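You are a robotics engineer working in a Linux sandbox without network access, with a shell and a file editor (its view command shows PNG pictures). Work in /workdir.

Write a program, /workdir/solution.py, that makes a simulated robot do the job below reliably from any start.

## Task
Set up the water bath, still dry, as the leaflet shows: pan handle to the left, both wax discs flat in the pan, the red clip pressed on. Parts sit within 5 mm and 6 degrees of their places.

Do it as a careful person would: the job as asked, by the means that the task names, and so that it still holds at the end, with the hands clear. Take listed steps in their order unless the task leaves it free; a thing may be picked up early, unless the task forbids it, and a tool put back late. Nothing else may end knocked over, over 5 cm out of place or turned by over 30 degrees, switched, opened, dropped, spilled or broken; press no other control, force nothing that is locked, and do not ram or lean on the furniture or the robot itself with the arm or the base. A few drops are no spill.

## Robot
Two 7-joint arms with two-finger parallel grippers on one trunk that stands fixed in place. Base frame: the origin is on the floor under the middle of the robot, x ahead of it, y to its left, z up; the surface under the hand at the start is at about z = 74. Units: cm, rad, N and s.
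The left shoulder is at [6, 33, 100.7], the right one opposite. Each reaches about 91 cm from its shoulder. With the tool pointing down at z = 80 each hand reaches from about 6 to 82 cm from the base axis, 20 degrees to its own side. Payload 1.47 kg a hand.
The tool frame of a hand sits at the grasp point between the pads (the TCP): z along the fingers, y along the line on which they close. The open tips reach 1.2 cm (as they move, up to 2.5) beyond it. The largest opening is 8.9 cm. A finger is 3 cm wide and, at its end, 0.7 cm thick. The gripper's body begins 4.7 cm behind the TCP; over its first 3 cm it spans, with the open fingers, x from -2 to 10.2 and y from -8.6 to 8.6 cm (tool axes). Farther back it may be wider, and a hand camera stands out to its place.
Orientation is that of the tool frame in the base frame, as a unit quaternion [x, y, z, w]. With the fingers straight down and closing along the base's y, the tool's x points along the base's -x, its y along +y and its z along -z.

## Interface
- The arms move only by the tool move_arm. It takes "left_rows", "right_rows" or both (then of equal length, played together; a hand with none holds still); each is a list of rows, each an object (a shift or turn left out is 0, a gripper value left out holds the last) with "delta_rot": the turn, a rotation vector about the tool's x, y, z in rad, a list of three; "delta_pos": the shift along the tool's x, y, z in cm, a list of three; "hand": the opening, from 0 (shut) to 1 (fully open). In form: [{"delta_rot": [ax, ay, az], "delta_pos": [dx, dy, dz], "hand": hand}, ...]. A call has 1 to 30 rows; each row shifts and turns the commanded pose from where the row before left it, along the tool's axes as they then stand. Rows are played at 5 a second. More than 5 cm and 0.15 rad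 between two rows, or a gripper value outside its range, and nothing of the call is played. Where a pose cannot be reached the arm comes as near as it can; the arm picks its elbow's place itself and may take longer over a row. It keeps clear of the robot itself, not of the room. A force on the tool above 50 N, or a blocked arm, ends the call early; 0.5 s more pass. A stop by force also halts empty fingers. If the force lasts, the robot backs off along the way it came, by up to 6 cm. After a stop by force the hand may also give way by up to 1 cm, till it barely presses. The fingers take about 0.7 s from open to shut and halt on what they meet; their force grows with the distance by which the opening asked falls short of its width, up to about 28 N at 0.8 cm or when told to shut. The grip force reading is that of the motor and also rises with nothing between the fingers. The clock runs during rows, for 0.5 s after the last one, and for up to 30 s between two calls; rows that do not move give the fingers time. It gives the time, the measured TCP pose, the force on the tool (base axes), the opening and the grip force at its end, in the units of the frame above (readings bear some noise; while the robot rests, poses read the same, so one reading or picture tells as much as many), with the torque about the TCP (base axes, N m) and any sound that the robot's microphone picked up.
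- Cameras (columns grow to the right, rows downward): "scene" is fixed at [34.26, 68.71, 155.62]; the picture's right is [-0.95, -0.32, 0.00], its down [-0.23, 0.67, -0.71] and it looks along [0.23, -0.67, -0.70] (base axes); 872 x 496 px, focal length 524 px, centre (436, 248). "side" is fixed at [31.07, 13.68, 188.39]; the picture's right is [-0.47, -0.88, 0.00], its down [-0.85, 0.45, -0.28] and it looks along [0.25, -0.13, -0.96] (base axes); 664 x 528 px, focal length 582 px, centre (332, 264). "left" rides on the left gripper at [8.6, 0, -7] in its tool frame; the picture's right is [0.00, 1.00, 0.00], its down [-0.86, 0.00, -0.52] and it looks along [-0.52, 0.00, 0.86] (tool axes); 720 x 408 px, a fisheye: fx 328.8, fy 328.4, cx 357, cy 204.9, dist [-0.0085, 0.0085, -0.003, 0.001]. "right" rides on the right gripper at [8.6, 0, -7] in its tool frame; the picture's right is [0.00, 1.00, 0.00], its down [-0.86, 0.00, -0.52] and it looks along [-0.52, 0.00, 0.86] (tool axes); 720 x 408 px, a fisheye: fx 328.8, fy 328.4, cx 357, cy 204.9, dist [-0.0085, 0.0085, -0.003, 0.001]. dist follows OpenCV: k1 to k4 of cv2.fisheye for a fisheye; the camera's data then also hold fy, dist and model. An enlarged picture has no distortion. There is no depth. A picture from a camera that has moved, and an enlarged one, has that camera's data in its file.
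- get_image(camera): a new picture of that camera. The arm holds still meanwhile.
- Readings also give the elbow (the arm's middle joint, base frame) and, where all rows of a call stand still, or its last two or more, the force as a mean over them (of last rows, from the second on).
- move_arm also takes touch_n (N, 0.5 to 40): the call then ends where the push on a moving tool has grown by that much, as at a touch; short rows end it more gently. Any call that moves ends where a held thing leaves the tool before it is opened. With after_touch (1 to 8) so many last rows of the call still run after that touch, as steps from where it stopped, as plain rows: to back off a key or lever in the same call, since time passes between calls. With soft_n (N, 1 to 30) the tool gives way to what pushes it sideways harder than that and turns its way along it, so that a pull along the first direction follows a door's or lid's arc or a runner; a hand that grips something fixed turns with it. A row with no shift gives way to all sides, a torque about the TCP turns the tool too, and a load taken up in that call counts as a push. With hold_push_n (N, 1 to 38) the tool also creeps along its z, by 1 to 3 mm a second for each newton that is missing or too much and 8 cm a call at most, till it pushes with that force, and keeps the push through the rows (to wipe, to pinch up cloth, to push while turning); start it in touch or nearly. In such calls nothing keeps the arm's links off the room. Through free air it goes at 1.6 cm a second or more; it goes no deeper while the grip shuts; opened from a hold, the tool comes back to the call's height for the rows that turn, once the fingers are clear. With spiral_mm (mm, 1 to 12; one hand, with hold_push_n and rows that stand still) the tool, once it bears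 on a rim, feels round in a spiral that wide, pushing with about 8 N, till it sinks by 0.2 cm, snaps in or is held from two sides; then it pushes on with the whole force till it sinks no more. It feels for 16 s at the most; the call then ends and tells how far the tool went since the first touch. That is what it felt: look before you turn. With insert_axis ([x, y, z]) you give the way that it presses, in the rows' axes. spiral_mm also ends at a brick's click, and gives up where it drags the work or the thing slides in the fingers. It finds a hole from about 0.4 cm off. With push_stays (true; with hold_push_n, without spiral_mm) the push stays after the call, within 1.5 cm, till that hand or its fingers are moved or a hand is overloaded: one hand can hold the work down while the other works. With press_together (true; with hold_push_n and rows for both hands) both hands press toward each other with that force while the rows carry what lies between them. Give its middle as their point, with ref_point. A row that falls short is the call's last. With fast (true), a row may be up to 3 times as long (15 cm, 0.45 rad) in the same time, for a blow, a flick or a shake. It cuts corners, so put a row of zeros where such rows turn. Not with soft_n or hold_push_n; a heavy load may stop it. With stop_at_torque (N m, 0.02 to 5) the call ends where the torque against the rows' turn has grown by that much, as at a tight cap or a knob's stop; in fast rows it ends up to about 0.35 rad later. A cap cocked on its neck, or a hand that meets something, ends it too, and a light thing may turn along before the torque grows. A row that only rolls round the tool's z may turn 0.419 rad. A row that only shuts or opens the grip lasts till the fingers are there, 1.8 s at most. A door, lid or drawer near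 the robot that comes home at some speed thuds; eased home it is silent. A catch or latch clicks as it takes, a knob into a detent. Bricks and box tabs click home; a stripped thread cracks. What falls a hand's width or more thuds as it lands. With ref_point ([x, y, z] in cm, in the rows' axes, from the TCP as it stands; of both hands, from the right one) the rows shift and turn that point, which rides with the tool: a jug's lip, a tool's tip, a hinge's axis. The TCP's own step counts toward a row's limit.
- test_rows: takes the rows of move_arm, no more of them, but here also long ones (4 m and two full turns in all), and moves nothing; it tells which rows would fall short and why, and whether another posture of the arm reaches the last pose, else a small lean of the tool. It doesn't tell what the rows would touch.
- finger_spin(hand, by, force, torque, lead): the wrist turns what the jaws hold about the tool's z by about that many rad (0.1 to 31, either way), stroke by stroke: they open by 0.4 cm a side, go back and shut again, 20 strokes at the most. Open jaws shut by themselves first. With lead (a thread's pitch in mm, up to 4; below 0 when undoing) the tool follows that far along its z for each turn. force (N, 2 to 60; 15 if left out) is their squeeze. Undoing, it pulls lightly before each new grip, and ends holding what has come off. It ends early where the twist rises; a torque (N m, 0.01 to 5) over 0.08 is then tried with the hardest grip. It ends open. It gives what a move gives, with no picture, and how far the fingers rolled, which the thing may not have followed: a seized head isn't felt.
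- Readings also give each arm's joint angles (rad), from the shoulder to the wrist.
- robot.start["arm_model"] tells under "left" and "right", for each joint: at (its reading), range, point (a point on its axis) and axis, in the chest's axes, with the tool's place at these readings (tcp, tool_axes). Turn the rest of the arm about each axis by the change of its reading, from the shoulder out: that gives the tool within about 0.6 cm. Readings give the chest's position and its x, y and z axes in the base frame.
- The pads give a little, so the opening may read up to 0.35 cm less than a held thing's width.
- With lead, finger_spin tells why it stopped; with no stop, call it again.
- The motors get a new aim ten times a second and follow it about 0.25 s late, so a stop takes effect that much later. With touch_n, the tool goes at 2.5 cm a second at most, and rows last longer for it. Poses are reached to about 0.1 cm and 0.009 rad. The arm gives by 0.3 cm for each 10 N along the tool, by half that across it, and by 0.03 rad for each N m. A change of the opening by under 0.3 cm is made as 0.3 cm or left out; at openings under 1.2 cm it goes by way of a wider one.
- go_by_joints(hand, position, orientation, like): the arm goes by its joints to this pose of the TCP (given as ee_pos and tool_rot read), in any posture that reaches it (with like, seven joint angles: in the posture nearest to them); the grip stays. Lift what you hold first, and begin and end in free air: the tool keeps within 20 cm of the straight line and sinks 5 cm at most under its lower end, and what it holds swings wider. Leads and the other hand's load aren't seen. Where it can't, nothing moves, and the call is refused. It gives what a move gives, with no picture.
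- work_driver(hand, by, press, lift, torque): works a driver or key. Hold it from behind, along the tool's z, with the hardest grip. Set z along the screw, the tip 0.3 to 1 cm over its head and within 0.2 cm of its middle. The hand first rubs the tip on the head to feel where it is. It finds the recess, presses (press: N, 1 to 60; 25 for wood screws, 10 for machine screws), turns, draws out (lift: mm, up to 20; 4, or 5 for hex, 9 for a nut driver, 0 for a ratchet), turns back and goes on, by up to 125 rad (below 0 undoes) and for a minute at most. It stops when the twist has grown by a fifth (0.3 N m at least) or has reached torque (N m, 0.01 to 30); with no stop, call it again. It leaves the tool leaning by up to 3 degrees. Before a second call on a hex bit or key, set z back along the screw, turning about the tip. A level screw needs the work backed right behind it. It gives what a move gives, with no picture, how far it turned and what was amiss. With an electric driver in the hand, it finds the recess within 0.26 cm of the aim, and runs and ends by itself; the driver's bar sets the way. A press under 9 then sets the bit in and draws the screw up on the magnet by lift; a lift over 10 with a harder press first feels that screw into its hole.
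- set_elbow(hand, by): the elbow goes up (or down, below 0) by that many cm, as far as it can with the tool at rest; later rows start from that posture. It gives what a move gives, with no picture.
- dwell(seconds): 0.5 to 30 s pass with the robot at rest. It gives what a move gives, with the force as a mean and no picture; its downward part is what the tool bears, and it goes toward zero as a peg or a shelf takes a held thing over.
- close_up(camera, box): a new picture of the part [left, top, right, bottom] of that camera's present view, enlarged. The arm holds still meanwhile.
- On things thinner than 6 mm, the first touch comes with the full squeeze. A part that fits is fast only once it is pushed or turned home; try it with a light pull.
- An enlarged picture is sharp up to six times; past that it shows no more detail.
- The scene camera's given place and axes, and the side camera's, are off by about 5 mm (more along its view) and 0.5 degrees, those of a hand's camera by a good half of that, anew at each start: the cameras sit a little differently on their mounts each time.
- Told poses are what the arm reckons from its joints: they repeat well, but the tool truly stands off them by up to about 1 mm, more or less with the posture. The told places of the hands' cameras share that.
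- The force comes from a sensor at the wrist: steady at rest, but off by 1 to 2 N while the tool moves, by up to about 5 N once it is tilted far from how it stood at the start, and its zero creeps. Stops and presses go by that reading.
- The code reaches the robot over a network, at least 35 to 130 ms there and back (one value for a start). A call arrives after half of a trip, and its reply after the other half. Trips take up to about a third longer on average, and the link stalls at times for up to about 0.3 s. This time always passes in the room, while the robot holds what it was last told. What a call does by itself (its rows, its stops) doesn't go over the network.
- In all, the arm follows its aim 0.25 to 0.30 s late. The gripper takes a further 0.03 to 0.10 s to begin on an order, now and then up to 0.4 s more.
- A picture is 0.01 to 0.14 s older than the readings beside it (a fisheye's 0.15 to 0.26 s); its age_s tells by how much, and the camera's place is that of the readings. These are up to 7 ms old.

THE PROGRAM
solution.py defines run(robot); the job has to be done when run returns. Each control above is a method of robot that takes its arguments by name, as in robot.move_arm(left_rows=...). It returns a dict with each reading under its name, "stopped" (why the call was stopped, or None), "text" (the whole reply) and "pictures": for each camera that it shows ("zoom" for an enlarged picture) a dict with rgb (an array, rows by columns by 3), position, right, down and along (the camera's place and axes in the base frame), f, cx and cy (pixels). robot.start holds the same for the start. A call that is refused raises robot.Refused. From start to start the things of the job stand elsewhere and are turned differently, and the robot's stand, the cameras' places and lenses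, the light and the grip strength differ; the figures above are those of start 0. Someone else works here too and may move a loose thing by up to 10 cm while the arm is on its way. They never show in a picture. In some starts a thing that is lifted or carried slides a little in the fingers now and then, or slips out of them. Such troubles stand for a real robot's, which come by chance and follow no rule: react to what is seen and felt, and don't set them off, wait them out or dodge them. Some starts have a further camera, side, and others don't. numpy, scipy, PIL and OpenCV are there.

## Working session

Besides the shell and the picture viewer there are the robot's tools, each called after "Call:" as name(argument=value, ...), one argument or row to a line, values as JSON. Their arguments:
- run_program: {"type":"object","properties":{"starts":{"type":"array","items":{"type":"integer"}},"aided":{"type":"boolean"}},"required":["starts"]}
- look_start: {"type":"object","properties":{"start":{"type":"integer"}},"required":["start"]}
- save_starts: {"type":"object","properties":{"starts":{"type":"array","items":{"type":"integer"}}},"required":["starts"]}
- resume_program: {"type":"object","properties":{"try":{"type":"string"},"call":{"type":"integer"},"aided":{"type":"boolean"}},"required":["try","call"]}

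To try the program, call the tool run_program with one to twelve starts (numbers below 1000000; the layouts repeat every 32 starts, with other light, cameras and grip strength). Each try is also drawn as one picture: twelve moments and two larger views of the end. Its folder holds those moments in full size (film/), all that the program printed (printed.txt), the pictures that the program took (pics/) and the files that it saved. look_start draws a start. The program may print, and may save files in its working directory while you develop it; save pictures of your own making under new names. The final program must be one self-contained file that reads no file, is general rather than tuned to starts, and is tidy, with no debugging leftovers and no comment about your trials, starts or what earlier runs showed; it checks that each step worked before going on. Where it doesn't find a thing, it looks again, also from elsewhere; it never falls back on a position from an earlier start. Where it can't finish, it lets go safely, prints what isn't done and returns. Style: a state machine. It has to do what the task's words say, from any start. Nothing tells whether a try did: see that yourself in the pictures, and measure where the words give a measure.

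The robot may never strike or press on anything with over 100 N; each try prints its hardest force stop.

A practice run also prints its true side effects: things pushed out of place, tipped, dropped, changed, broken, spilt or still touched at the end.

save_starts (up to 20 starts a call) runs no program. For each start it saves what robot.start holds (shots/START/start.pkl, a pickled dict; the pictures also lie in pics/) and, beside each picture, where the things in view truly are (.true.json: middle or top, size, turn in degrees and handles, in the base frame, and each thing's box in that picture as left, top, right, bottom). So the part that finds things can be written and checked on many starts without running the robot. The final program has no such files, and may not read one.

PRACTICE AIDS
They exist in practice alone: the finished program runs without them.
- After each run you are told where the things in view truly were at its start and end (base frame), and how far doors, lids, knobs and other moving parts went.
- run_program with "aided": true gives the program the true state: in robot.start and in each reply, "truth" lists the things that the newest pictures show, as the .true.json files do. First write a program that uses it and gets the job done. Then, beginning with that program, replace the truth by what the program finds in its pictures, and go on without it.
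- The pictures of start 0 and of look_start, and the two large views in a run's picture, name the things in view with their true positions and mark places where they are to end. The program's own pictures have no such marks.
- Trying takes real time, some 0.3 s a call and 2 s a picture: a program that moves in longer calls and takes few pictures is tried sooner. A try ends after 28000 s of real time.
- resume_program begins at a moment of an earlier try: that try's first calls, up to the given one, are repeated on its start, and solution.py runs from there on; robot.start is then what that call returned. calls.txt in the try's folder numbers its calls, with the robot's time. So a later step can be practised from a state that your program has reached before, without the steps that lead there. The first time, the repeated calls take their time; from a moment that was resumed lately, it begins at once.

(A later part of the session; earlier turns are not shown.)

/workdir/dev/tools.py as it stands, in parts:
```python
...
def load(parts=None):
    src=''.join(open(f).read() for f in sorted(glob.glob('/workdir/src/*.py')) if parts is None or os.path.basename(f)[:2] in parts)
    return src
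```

View /workdir/tmp/leaf.png

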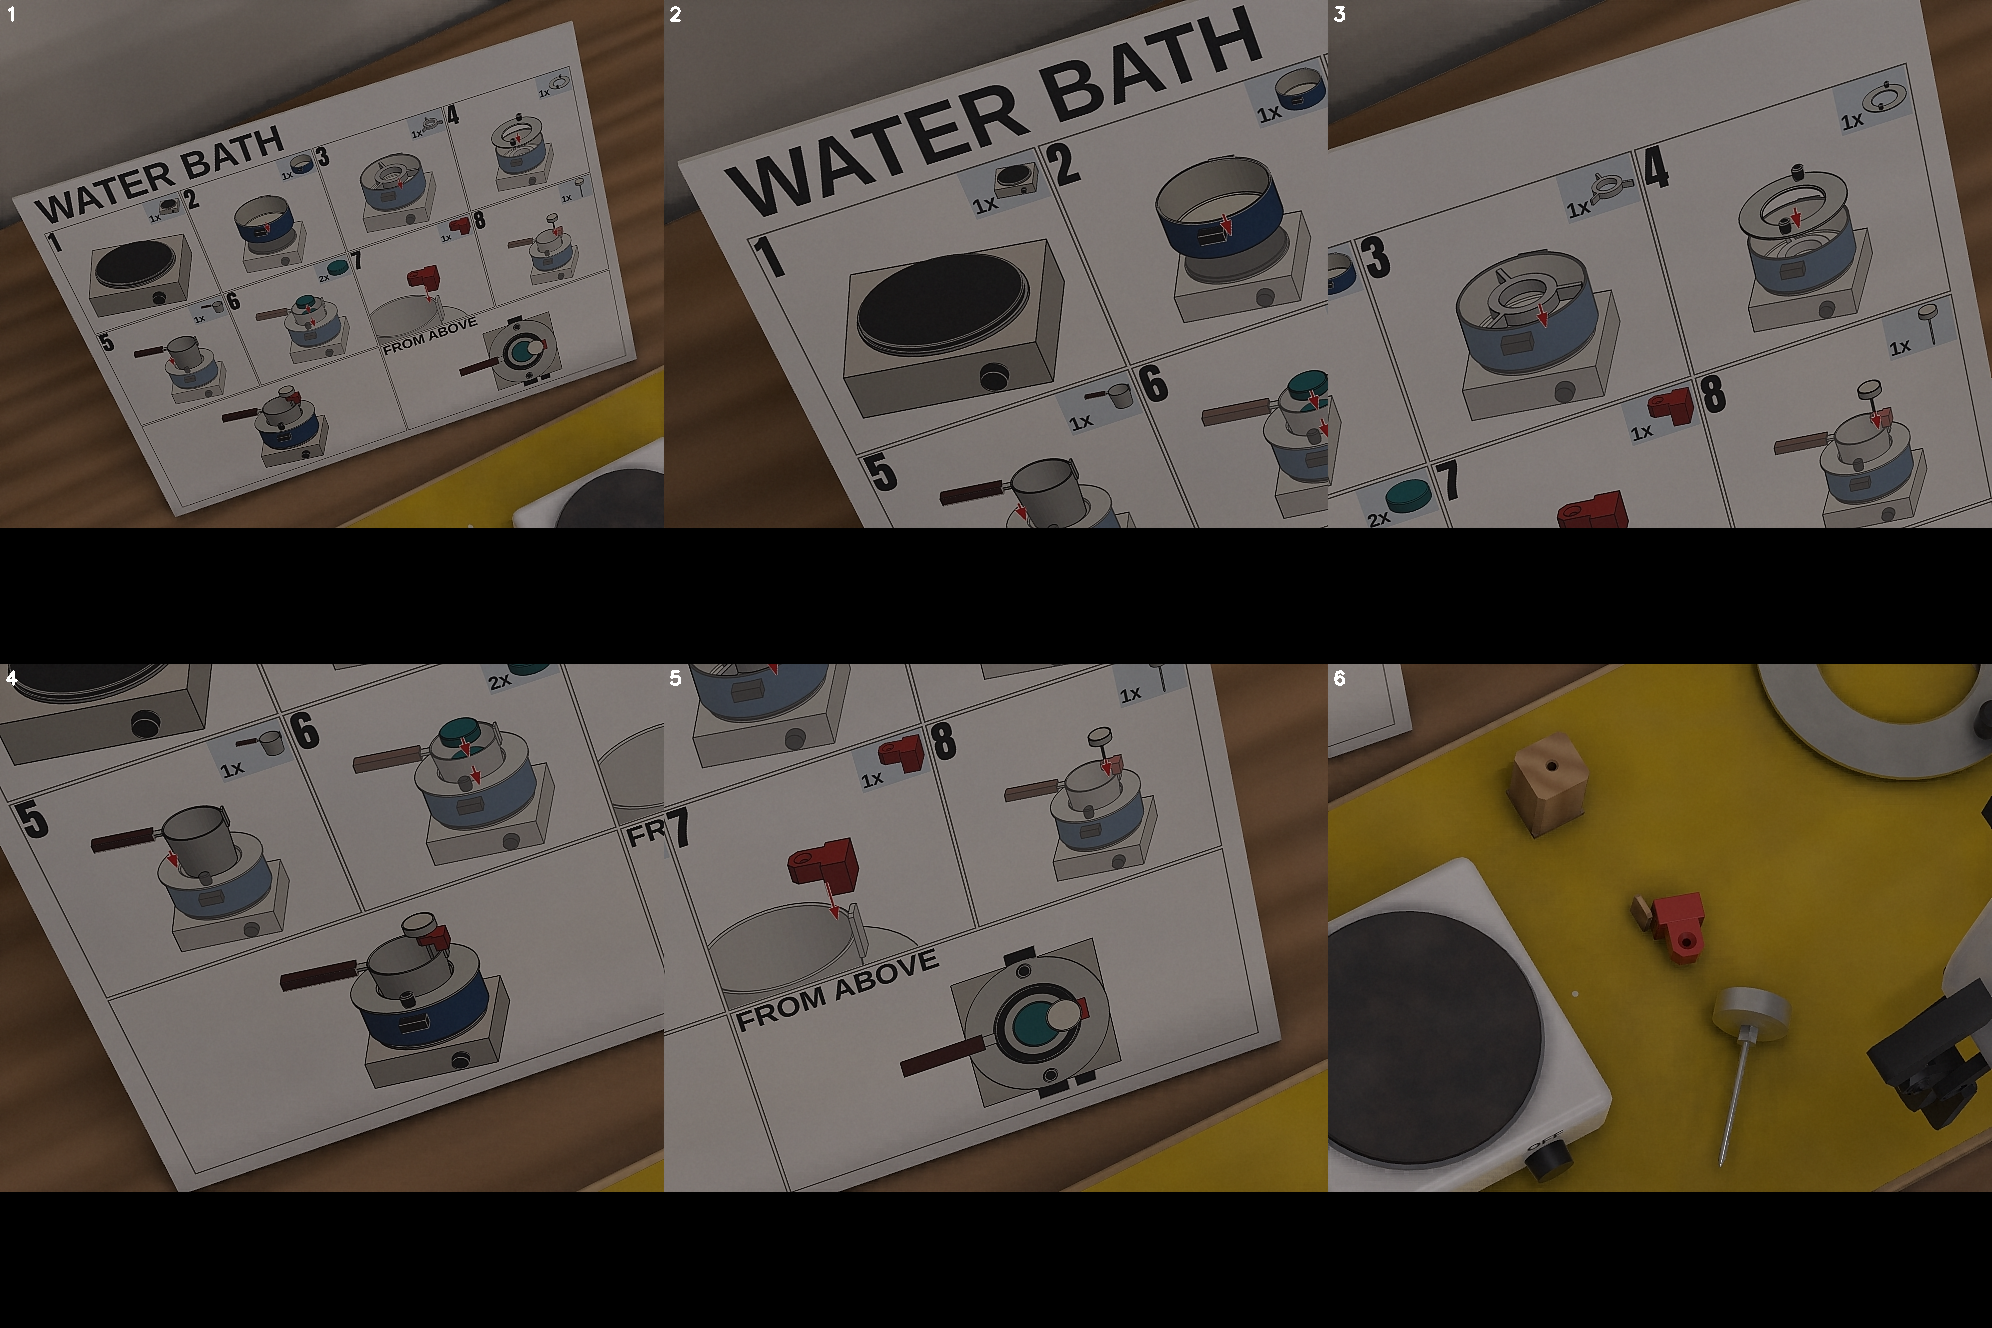

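```bash
cd /workdir; python3 - <<'E'
import pickle,json,glob
s=pickle.load(open('shots/0/start.pkl','rb'))
print([k for k in s]); print(s['arm_model']['left'])
for k in range(12):
    s=pickle.load(open(f'shots/{k}/start.pkl','rb'))
    T={}
    for f in glob.glob(f'shots/{k}/pics/*.true.json'):
        d=json.load(open(f)); d=d if isinstance(d,list) else d.get('things',d)
        for t in d: T[(t['name'],tuple(t['centre']))]=t
    print(k,s['chest position'],s['left_ee_pos'],s['right_ee_pos'],[(n[:12],c,t['yaw']) for (n,c),t in T.items() if n in('wax warmer','water bath leaflet')])
E
cut -c1-230 runs/006_start0/printed.txt | grep -v zoom | awk 'NR<4 || NR>17' | head -30
```

```text
['stopped', 'text', 'clock', 'left_ee_pos', 'left_tool_rot', 'left_contact_force', 'left_wrist_torque', 'left_finger_gap', 'left_grip_force', 'left_joint angles', 'left_elbow', 'right_ee_pos', 'right_tool_rot', 'right_contact_force', 'right_wrist_torque', 'right_finger_gap', 'right_grip_force', 'right_joint angles', 'right_elbow', 'chest position', 'chest axes', 'pictures', 'arm_model']
{'at': [0.73758, -0.2447, -0.07592, 1.8881, -0.01972, 1.49784, -2.47819], 'range': [[-3.05433, 3.05433], [-2.02458, 2.05949], [-3.05433, 3.05433], [-0.05236, 3.15905], [-3.05433, 3.05433], [-1.65806, 3.10669], [-3.05433, 3.05433]], 'point': [[6.0, 33.0, 0.0], [6.0, 33.0, 0.0], [0.75, 37.78, 28.43], [4.77, 34.65, 29.7], [32.18, 13.33, 34.92], [32.18, 13.33, 34.92], [38.16, 8.65, 25.22]], 'axis': [[0.0, 0.0, -1.0], [0.6725, 0.7401, 0.0], [0.1793, -0.163, -0.9702], [0.6162, 0.7874, -0.0184], [-0.7846, 0.6157, 0.0731], [0.6174, 0.7866, 0.0013], [-0.0006, -0.0012, 1.0]], 'slides': [False, False, False, False, False, False, False], 'tcp': [38.17, 8.67, 10.24], 'tool_axes': [[-1.0, 0.002, -0.0006], [0.002, 1.0, 0.0012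], [0.0006, 0.0012, -1.0]]}
0 [-0.0, 0.01, 100.7] [38.17, 8.67, 110.93] [44.2, -21.25, 110.39] [('wax warmer', (62.4, -7.0, 78.2), -90.0)]
1 [-0.01, -0.01, 100.7] [44.28, 34.48, 104.89] [45.9, -5.96, 102.28] [('wax warmer', (62.4, 8.0, 78.2), -90.0)]
2 [0.01, 0.0, 100.69] [38.96, 24.93, 106.65] [44.39, -13.09, 104.13] [('wax warmer', (67.4, 8.0, 78.2), -90.0)]
3 [0.01, 0.01, 100.71] [41.0, 21.39, 107.01] [36.87, -13.16, 111.33] [('wax warmer', (62.4, 3.0, 78.2), -90.0)]
4 [-0.03, 0.02, 100.7] [45.95, 27.22, 103.45] [36.05, -15.02, 112.34] [('wax warmer', (62.4, 3.0, 78.2), -90.0)]
5 [0.01, 0.02, 100.68] [37.87, 26.66, 112.43] [37.44, -11.58, 110.02] [('wax warmer', (62.4, 3.0, 78.2), -90.0)]
6 [0.02, 0.01, 100.68] [38.52, 30.65, 108.24] [38.78, -5.38, 107.96] []
7 [-0.01, 0.0, 100.71] [36.33, 14.57, 110.86] [42.09, -19.32, 106.92] [('wax warmer', (62.4, -2.0, 78.2), -90.0)]
8 [0.01, 0.0, 100.69] [45.45, 19.66, 107.24] [36.59, -13.99, 108.34] [('wax warmer', (62.4, 3.0, 78.2), -90.0)]
9 [0.01, -0.0, 100.69] [41.47, 20.63, 102.51] [37.28, -11.77, 108.96] [('wax warmer', (62.4, 3.0, 78.2), -90.0)]
10 [-0.01, 0.0, 100.7] [43.44, 15.99, 104.47] [44.62, -12.29, 105.54] [('wax warmer', (62.4, 3.0, 78.2), -90.0)]
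11 [0.0, -0.03, 100.7] [41.38, 20.68, 109.06] [41.9, -19.71, 104.63] [('wax warmer', (62.4, 3.0, 78.2), -90.0)]
[0.232, -0.309, -0.244, 2.107, -0.075, 1.337, -2.602]
mv right [ 54.09 -45.04  90.  ] [-97.   0.   0.] err [ 0.02 -0.09  0.02] 0.21 stop None F [0.2, -0.4, 0.2] q [0.075, 0.168, -0.335, 2.047, 0.07, 0.935, -1.744] gap 8.88 t 6.3
mv right [ 54.09 -45.04  87.  ] [-173.    0.    0.] err [-0.02  0.09  0.03] 0.36 stop None F [-0.2, -0.1, 0.0] q [0.171, 0.223, -0.433, 2.08, 0.117, 0.866, -0.45] gap 5.0 t 9.3
mv right [ 54.09 -45.04  87.  ] [-173.    0.    0.] err [ 0.08 -0.    0.02] 0.28 stop None F [-0.1, -0.3, -0.4] q [0.15, 0.227, -0.414, 2.075, 0.12, 0.867, -0.457] gap 5.88 t 27.7
mv right [ 54.09 -45.04  87.  ] [-173.    0.    0.] err [-0.06 -0.03  0.02] 0.28 stop None F [-0.2, -0.1, -0.1] q [0.15, 0.223, -0.415, 2.079, 0.12, 0.866, -0.457] gap 5.88 t 28.6
mv right [ 54.09 -45.04  80.5 ] [-173.    0.    0.] err [ 0.06 -0.    4.65] 0.28 stop stopped in row 8 (right hand): the force on the tool changed by as much as was asked; the commanded pose now lies on the row's line, as far alon
5.9 [54.15, -45.04, 85.15] 5.88 stopped in row 8 (right hand): the force on the tool changed by as much as was asked; the commanded pose now lies on the row's line, as far along as the tool got
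mv right [ 54.09 -45.04  87.  ] [-173.    0.    0.] err [-0.1  -0.01  0.01] 0.59 stop None F [-0.1, -0.2, -0.1] q [0.15, 0.215, -0.412, 2.093, 0.113, 0.848, -0.445] gap 5.88 t 32.0
mv right [ 54.09 -45.04  95.  ] [-173.    0.    0.] err [0.09 0.03 0.02] 0.34 stop None F [-0.1, -0.2, -0.2] q [0.154, 0.117, -0.415, 1.96, 0.056, 1.079, -0.41] gap 8.88 t 33.4
mv right [ 52. -15.  97.] [-90.   0.   0.] err [-0.02 -0.05 -0.08] 0.49 stop None F [-0.2, 0.0, -0.3] q [0.436, 0.084, -0.065, 1.934, 0.005, 1.131, -1.208] gap 8.88 t 36.5
mv right [ 54.09 -27.51  88.88] [-90.   0. -40.] err [-0.02  0.02  0.06] 0.42 stop None F [-0.7, 0.3, -0.2] q [0.508, 0.333, -0.131, 1.927, -0.63, 1.253, -0.867] gap 8.88 t 38.6
mv right [ 55. -25. 100.] [-77.   0.   0.] err [ 0.03  0.07 -0.03] 0.18 stop None F [-0.1, -0.1, -0.2] q [0.291, 0.072, -0.133, 1.862, 0.007, 1.208, -1.642] gap 8.88 t 42.1
mv right [ 64.84 -42.65  86.  ] [-77.25   0.     0.  ] err [-0.02 -0.09  0.03] 0.28 stop None F [-0.3, -0.1, 0.1] q [0.047, 0.541, -0.258, 1.635, 0.159, 0.984, -2.061] gap 3.6 t 44.7
weigh empty [-0.3, -0.2, -0.1] [0.02, -0.05, 0.0] 3.6 0.1
mv right [ 64.84 -42.65  79.1 ] [-77.25   0.     0.  ] err [0.07 0.05 0.09] 0.44 stop None F [1.5, 0.3, 2.0] q [0.026, 0.649, -0.225, 1.669, 0.188, 0.848, -2.07] gap 3.6 t 49.8
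grip right 0 1.6 28.0 [64.89, -42.63, 79.01] 51.3
mv right [ 64.84 -42.65  95.  ] [-77.25   0.     0.  ] err [-0.14  0.04  0.01] 0.26 stop None F [0.2, -0.1, -1.7] q [0.054, 0.449, -0.272, 1.511, 0.124, 1.197, -2.035] gap 1.84 t 53.2
weigh collar [-0.1, -0.1, -1.2] [-0.02, 0.05, 0.0] 1.84 27.8
mv right [ 50. -12. 108.] [-77.25   0.     0.  ] err [0.02 0.07 0.  ] 0.3 stop None F [-0.2, -0.3, -1.3] q [0.447, 0.033, -0.002, 1.679, 0.002, 1.429, -1.344] gap 1.56 t 58.5
mv left [ 48.  30. 100.] [270.   0.   0.] err [ 0.05 -0.1  -0.03] 0.28 stop None F [-0.1, 0.1, -0.2] q [-0.019, -0.183, 0.086, 2.142, 0.021, 1.178, 1.63] gap 8.88 t 67.7
mv left [ 56.     8.84 104.96] [270.   0. -70.] err [-0.04 -0.01  0.05] 0.44 stop None F [-0.6, 2.9, -0.9] q [0.01, 0.178, 0.047, 1.95, 1.283, 1.34, 1.058] gap 8.88 t 70.5
mv left [ 56.     8.25 108.  ] [270.   0. -55.] err [ 0.07  0.07 -0.02] 0.48 stop None F [-0.5, 1.9, -1.0] q [0.072, 0.108, 0.059, 1.847, 1.026, 1.251, 1.318] gap 8.88 t 73.0
mv left [ 48.  30. 105.] [270.   0.   0.] err [-0.02  0.03  0.1 ] 0.27 stop None F [-0.1, -0.1, 0.0] q [0.012, -0.197, 0.054, 2.009, 0.007, 1.332, 1.634] gap 8.88 t 76.7
mv left [ 50.  20. 108.] [160.   0.   0.] err [ 0.01 -0.08 -0.11] 0.38 stop None F [0.0, -0.1, -0.1] q [0.209, -0.066, 0.079, 1.794, 0.002, 1.414, -0.068] gap 8.88 t 80.6
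SKIP left [ 62.   -7.9 117.7] [ 20.   0. -15.] left hand would fall short: row 13, 14, 15, 16, 17, 18, 19, 20, 21 (row 13: the arm is stretched; short by 0.7 cm and 0.052 rad; no clear posture reaches the last pose from here; it d
[{'name': 'enamel pot', 'centre': [67.9, 28.0, 78.3], 'size': [14.5, 17.6, 6.0], 'yaw': 167.0, 'tilt': 0, 'foot_top_z': [75.3, 81.3]}, {'name': 'trivet', 'centre': [50.5, 28.6, 76.1], 'size': [10.4, 11.6, 1.6], 'yaw': 93.0, 'tilt'
```

View /workdir/tmp/m_thermo.png

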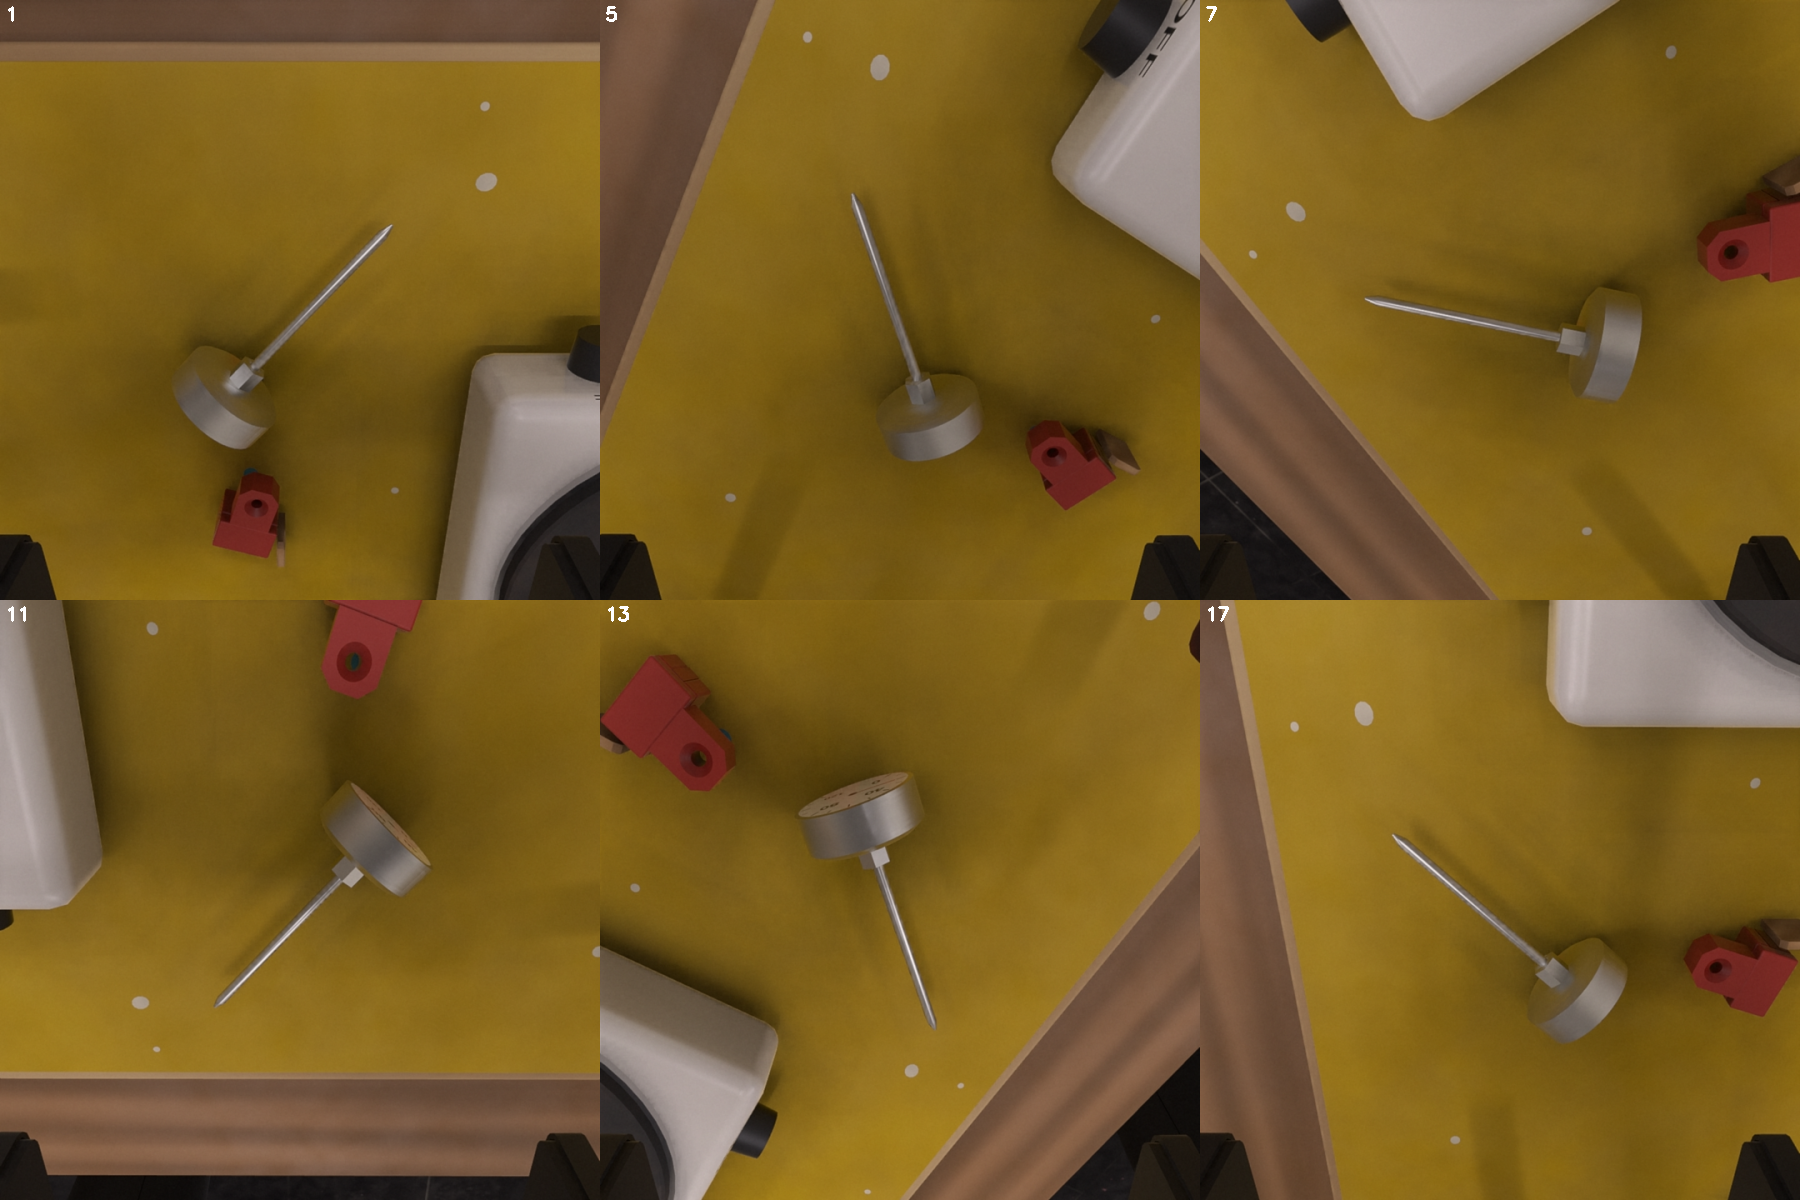

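View /workdir/tmp/m_side0.png

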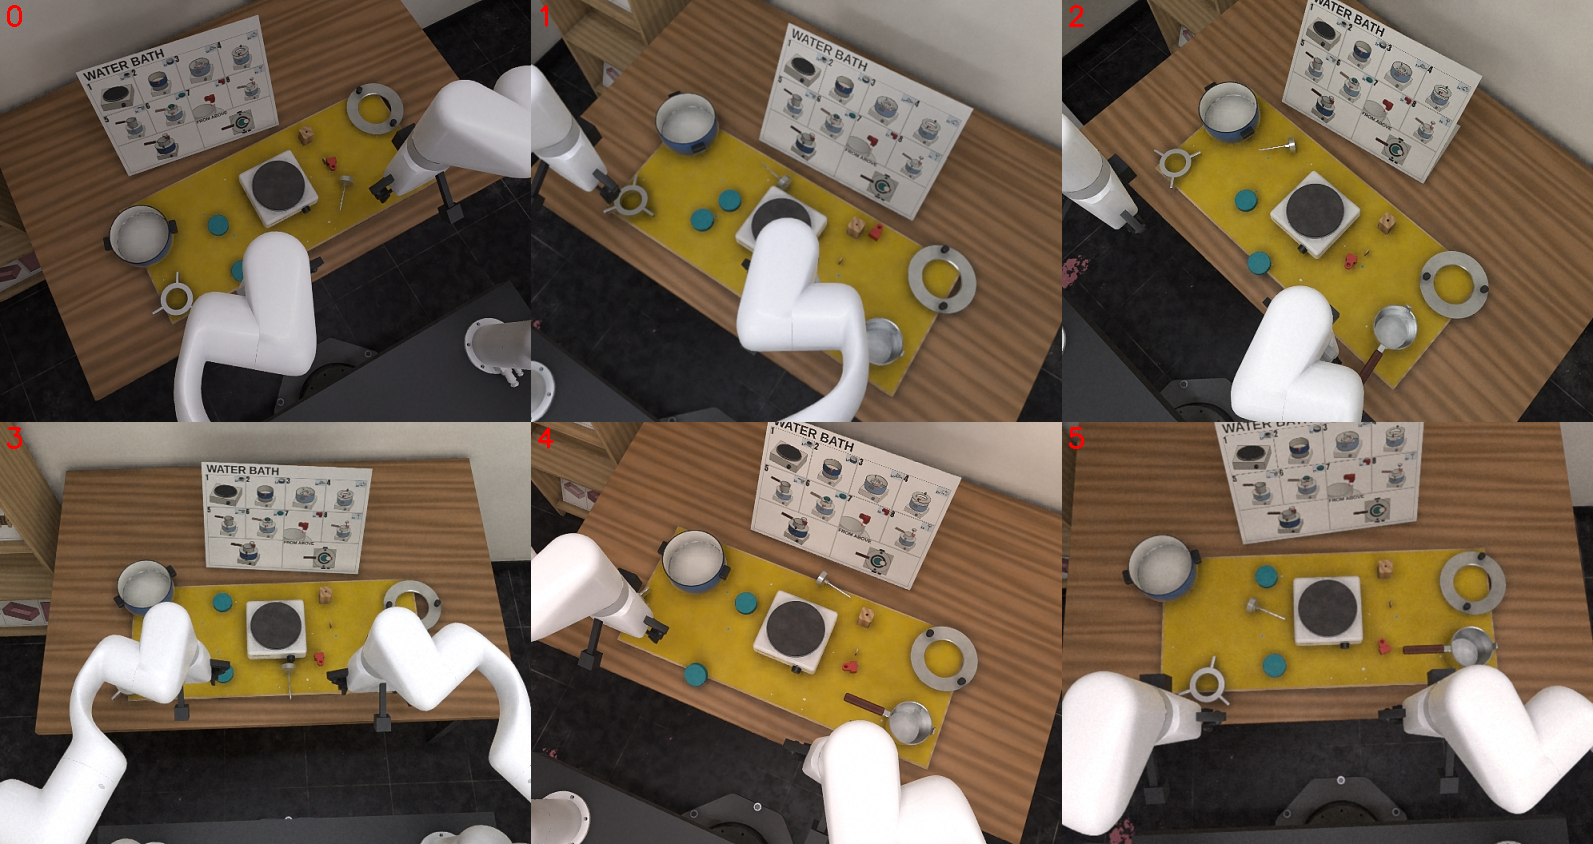

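```bash
cd /workdir; python3 - <<'E'
import pickle,numpy as np
np.set_printoptions(precision=3,suppress=True)
dims,poses,cams,vd,_=pickle.load(open('tmp/ba1.pkl','rb'))
print(' '.join(f'{k}={v:.3f}' for k,v in dims.items()))
for k,T in poses.items():
    if 'fing' not in k: print(k,T[:3,3],np.degrees(np.arctan2(T[1,0],T[0,0])).round(2))
E
cat dev/ba0.py
```

```text
pot.ri=6.896 pot.ro=7.154 pot.b=5.983 pot.rw=7.042 pot.h=6.000 pot.lw=1.541 pot.lr=8.720 pot.l0=3.802 pot.l1=5.172 trivet.ri=2.573 trivet.ro=3.790 trivet.h=1.600 trivet.lr=6.498 trivet.lw=0.269 trivet.lh=1.549 collar.ri=4.577 collar.ro=7.605 collar.z0=0.986 collar.z1=1.040 collar.kr=0.776 collar.kh=2.719 collar.ky=6.400 collar.rb=4.390 collar.zb=0.754 pan.ri=4.232 pan.ro=4.486 pan.h=8.406 pan.t0=4.488 pan.t1=4.783 pan.tw=0.676 pan.tb=7.860 pan.th=10.200 pan.tc=0.182 pan.h0=-14.448 pan.h1=-5.829 pan.hw=0.870 pan.hz0=7.143 pan.hz1=8.511 pan.sw=0.590 pan.sz0=7.890 pan.sz1=7.983 pan.fr=3.932 pan.fz=0.273 pan.rw=4.207 disc.r=2.583 disc.z0=0.238 disc.h=1.546 clip.x0=0.274 clip.x1=1.650 clip.bw=1.181 clip.h=2.200 clip.w=0.803 clip.e=-1.630 clip.c=0.402 clip.az0=1.031 clip.az1=2.233 clip.hr=0.471 clip.hx=-0.828 thermo.r=1.890 thermo.d0=0.000 thermo.d1=1.216 thermo.nr=0.420 thermo.n0=-0.800 thermo.sr=0.137 thermo.tl=-7.100 thermo.tip=-7.600 warmer.r=6.426 warmer.z0=5.300 warmer.h=5.632 warmer.w=7.463 warmer.l=7.473 warmer.b0=0.531 warmer.b1=4.923 fing.L=6.049 fing.w=1.569 fing.len=3.989 fing.c=0.369 fing.p=0.199 fing.t=0.692 fing.pw=1.545 fing.p0=0.009 fing.pl=3.862 fing.pt=0.088 fing.bw=0.732 fing.bz=0.647 fing.bt=1.402 fing.kr=0.604 fing.kw=1.317 fing.ky=1.087 fing.kz=1.473
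pot [67.863 27.955 75.218] 166.81
trivet [50.574 27.164 75.374] 93.4
collar [ 71.086 -41.24   75.291] -77.25
pan [ 54.087 -45.037  75.323] -82.97
disc [49.169 10.457 75.308] -0.0
clip [ 62.517 -22.708  75.317] -17.82
warmer [63.001 -7.038 75.305] -90.01
thermo [ 56.43  -22.987  77.26 ] 172.52
from ba import *
exec(open('/workdir/dev/models0.py').read())
log=pickle.load(open('runs/004_start0/log.pkl','rb'))
P=lambda x,y,z,a,off=(0,0,0):pose([x,y,z],turn(EZ*a*DEG))@pose(off)
poses=dict(pot=P(67.9,28,75.3,167),trivet=P(50.5,28.6,75.3,93,(-1.4,0,0)),collar=P(71.1,-41.2,75.3,-77),pan=P(53.5,-40.2,75.3,-83,(4.95,0,0)),disc=P(49.2,10.5,75.3,0),clip=P(62.6,-22.7,75.3,-18),warmer=P(63,-7,75.3,-90),
 thermo=pose([54.1,-20.8,77.2],turn(EZ*(48-90)*DEG)@turn(EY*90*DEG))@pose([0,0,3.2]))
def fingers(T): return [(Shape([box(both(1.6),(s*4.3,s*7.5),(-8,1.3),'none') for s in(1,-1)]),T)]
vis=dict(clip=['clip'],thermo=['thermo','clip'],warmer=['warmer'],block=[],pan=['pan','collar'],tab=['pan'],collar=['collar'],pot=['pot'],trivet=['trivet'],disc=['disc'])
obs=[(e['pic'],e['cam'],vis[e['tag']],fingers(told(e['pic'])@inverse(MOUNT))) for e in log]
pp={'thermo':[.3,.3,.02,.05,.05,.05]}
views,shapes,cams,vd=bundle(models,dims,poses,obs,fixed=list(dims),blurs=(.4,.3,.2,.15,.1,.07,.05),pose_prior=pp)
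views,shapes,cams,vd=bundle(models,dims,poses,obs,cams=cams,blurs=(.05,.04,.04,.03,.03,.03,.02,.02,.02),fixed=['thermo.d0','clip.x1','warmer.z0','pot.h','pan.th','clip.h','trivet.h','thermo.tip','thermo.tl','thermo.nr'],pose_prior=pp,dimsig=.1)
pickle.dump((dims,poses,cams,vd,[v.camera for v in views]),open('tmp/ba0.pkl','wb'))
mont([(i,overlay(views[i],[(shapes[k],poses[k])])) for i,k in ((20,'clip'),(19,'thermo'),(38,'pan'),(39,'collar'),(57,'pot'),(35,'pan'))],'tmp/a.png')
```

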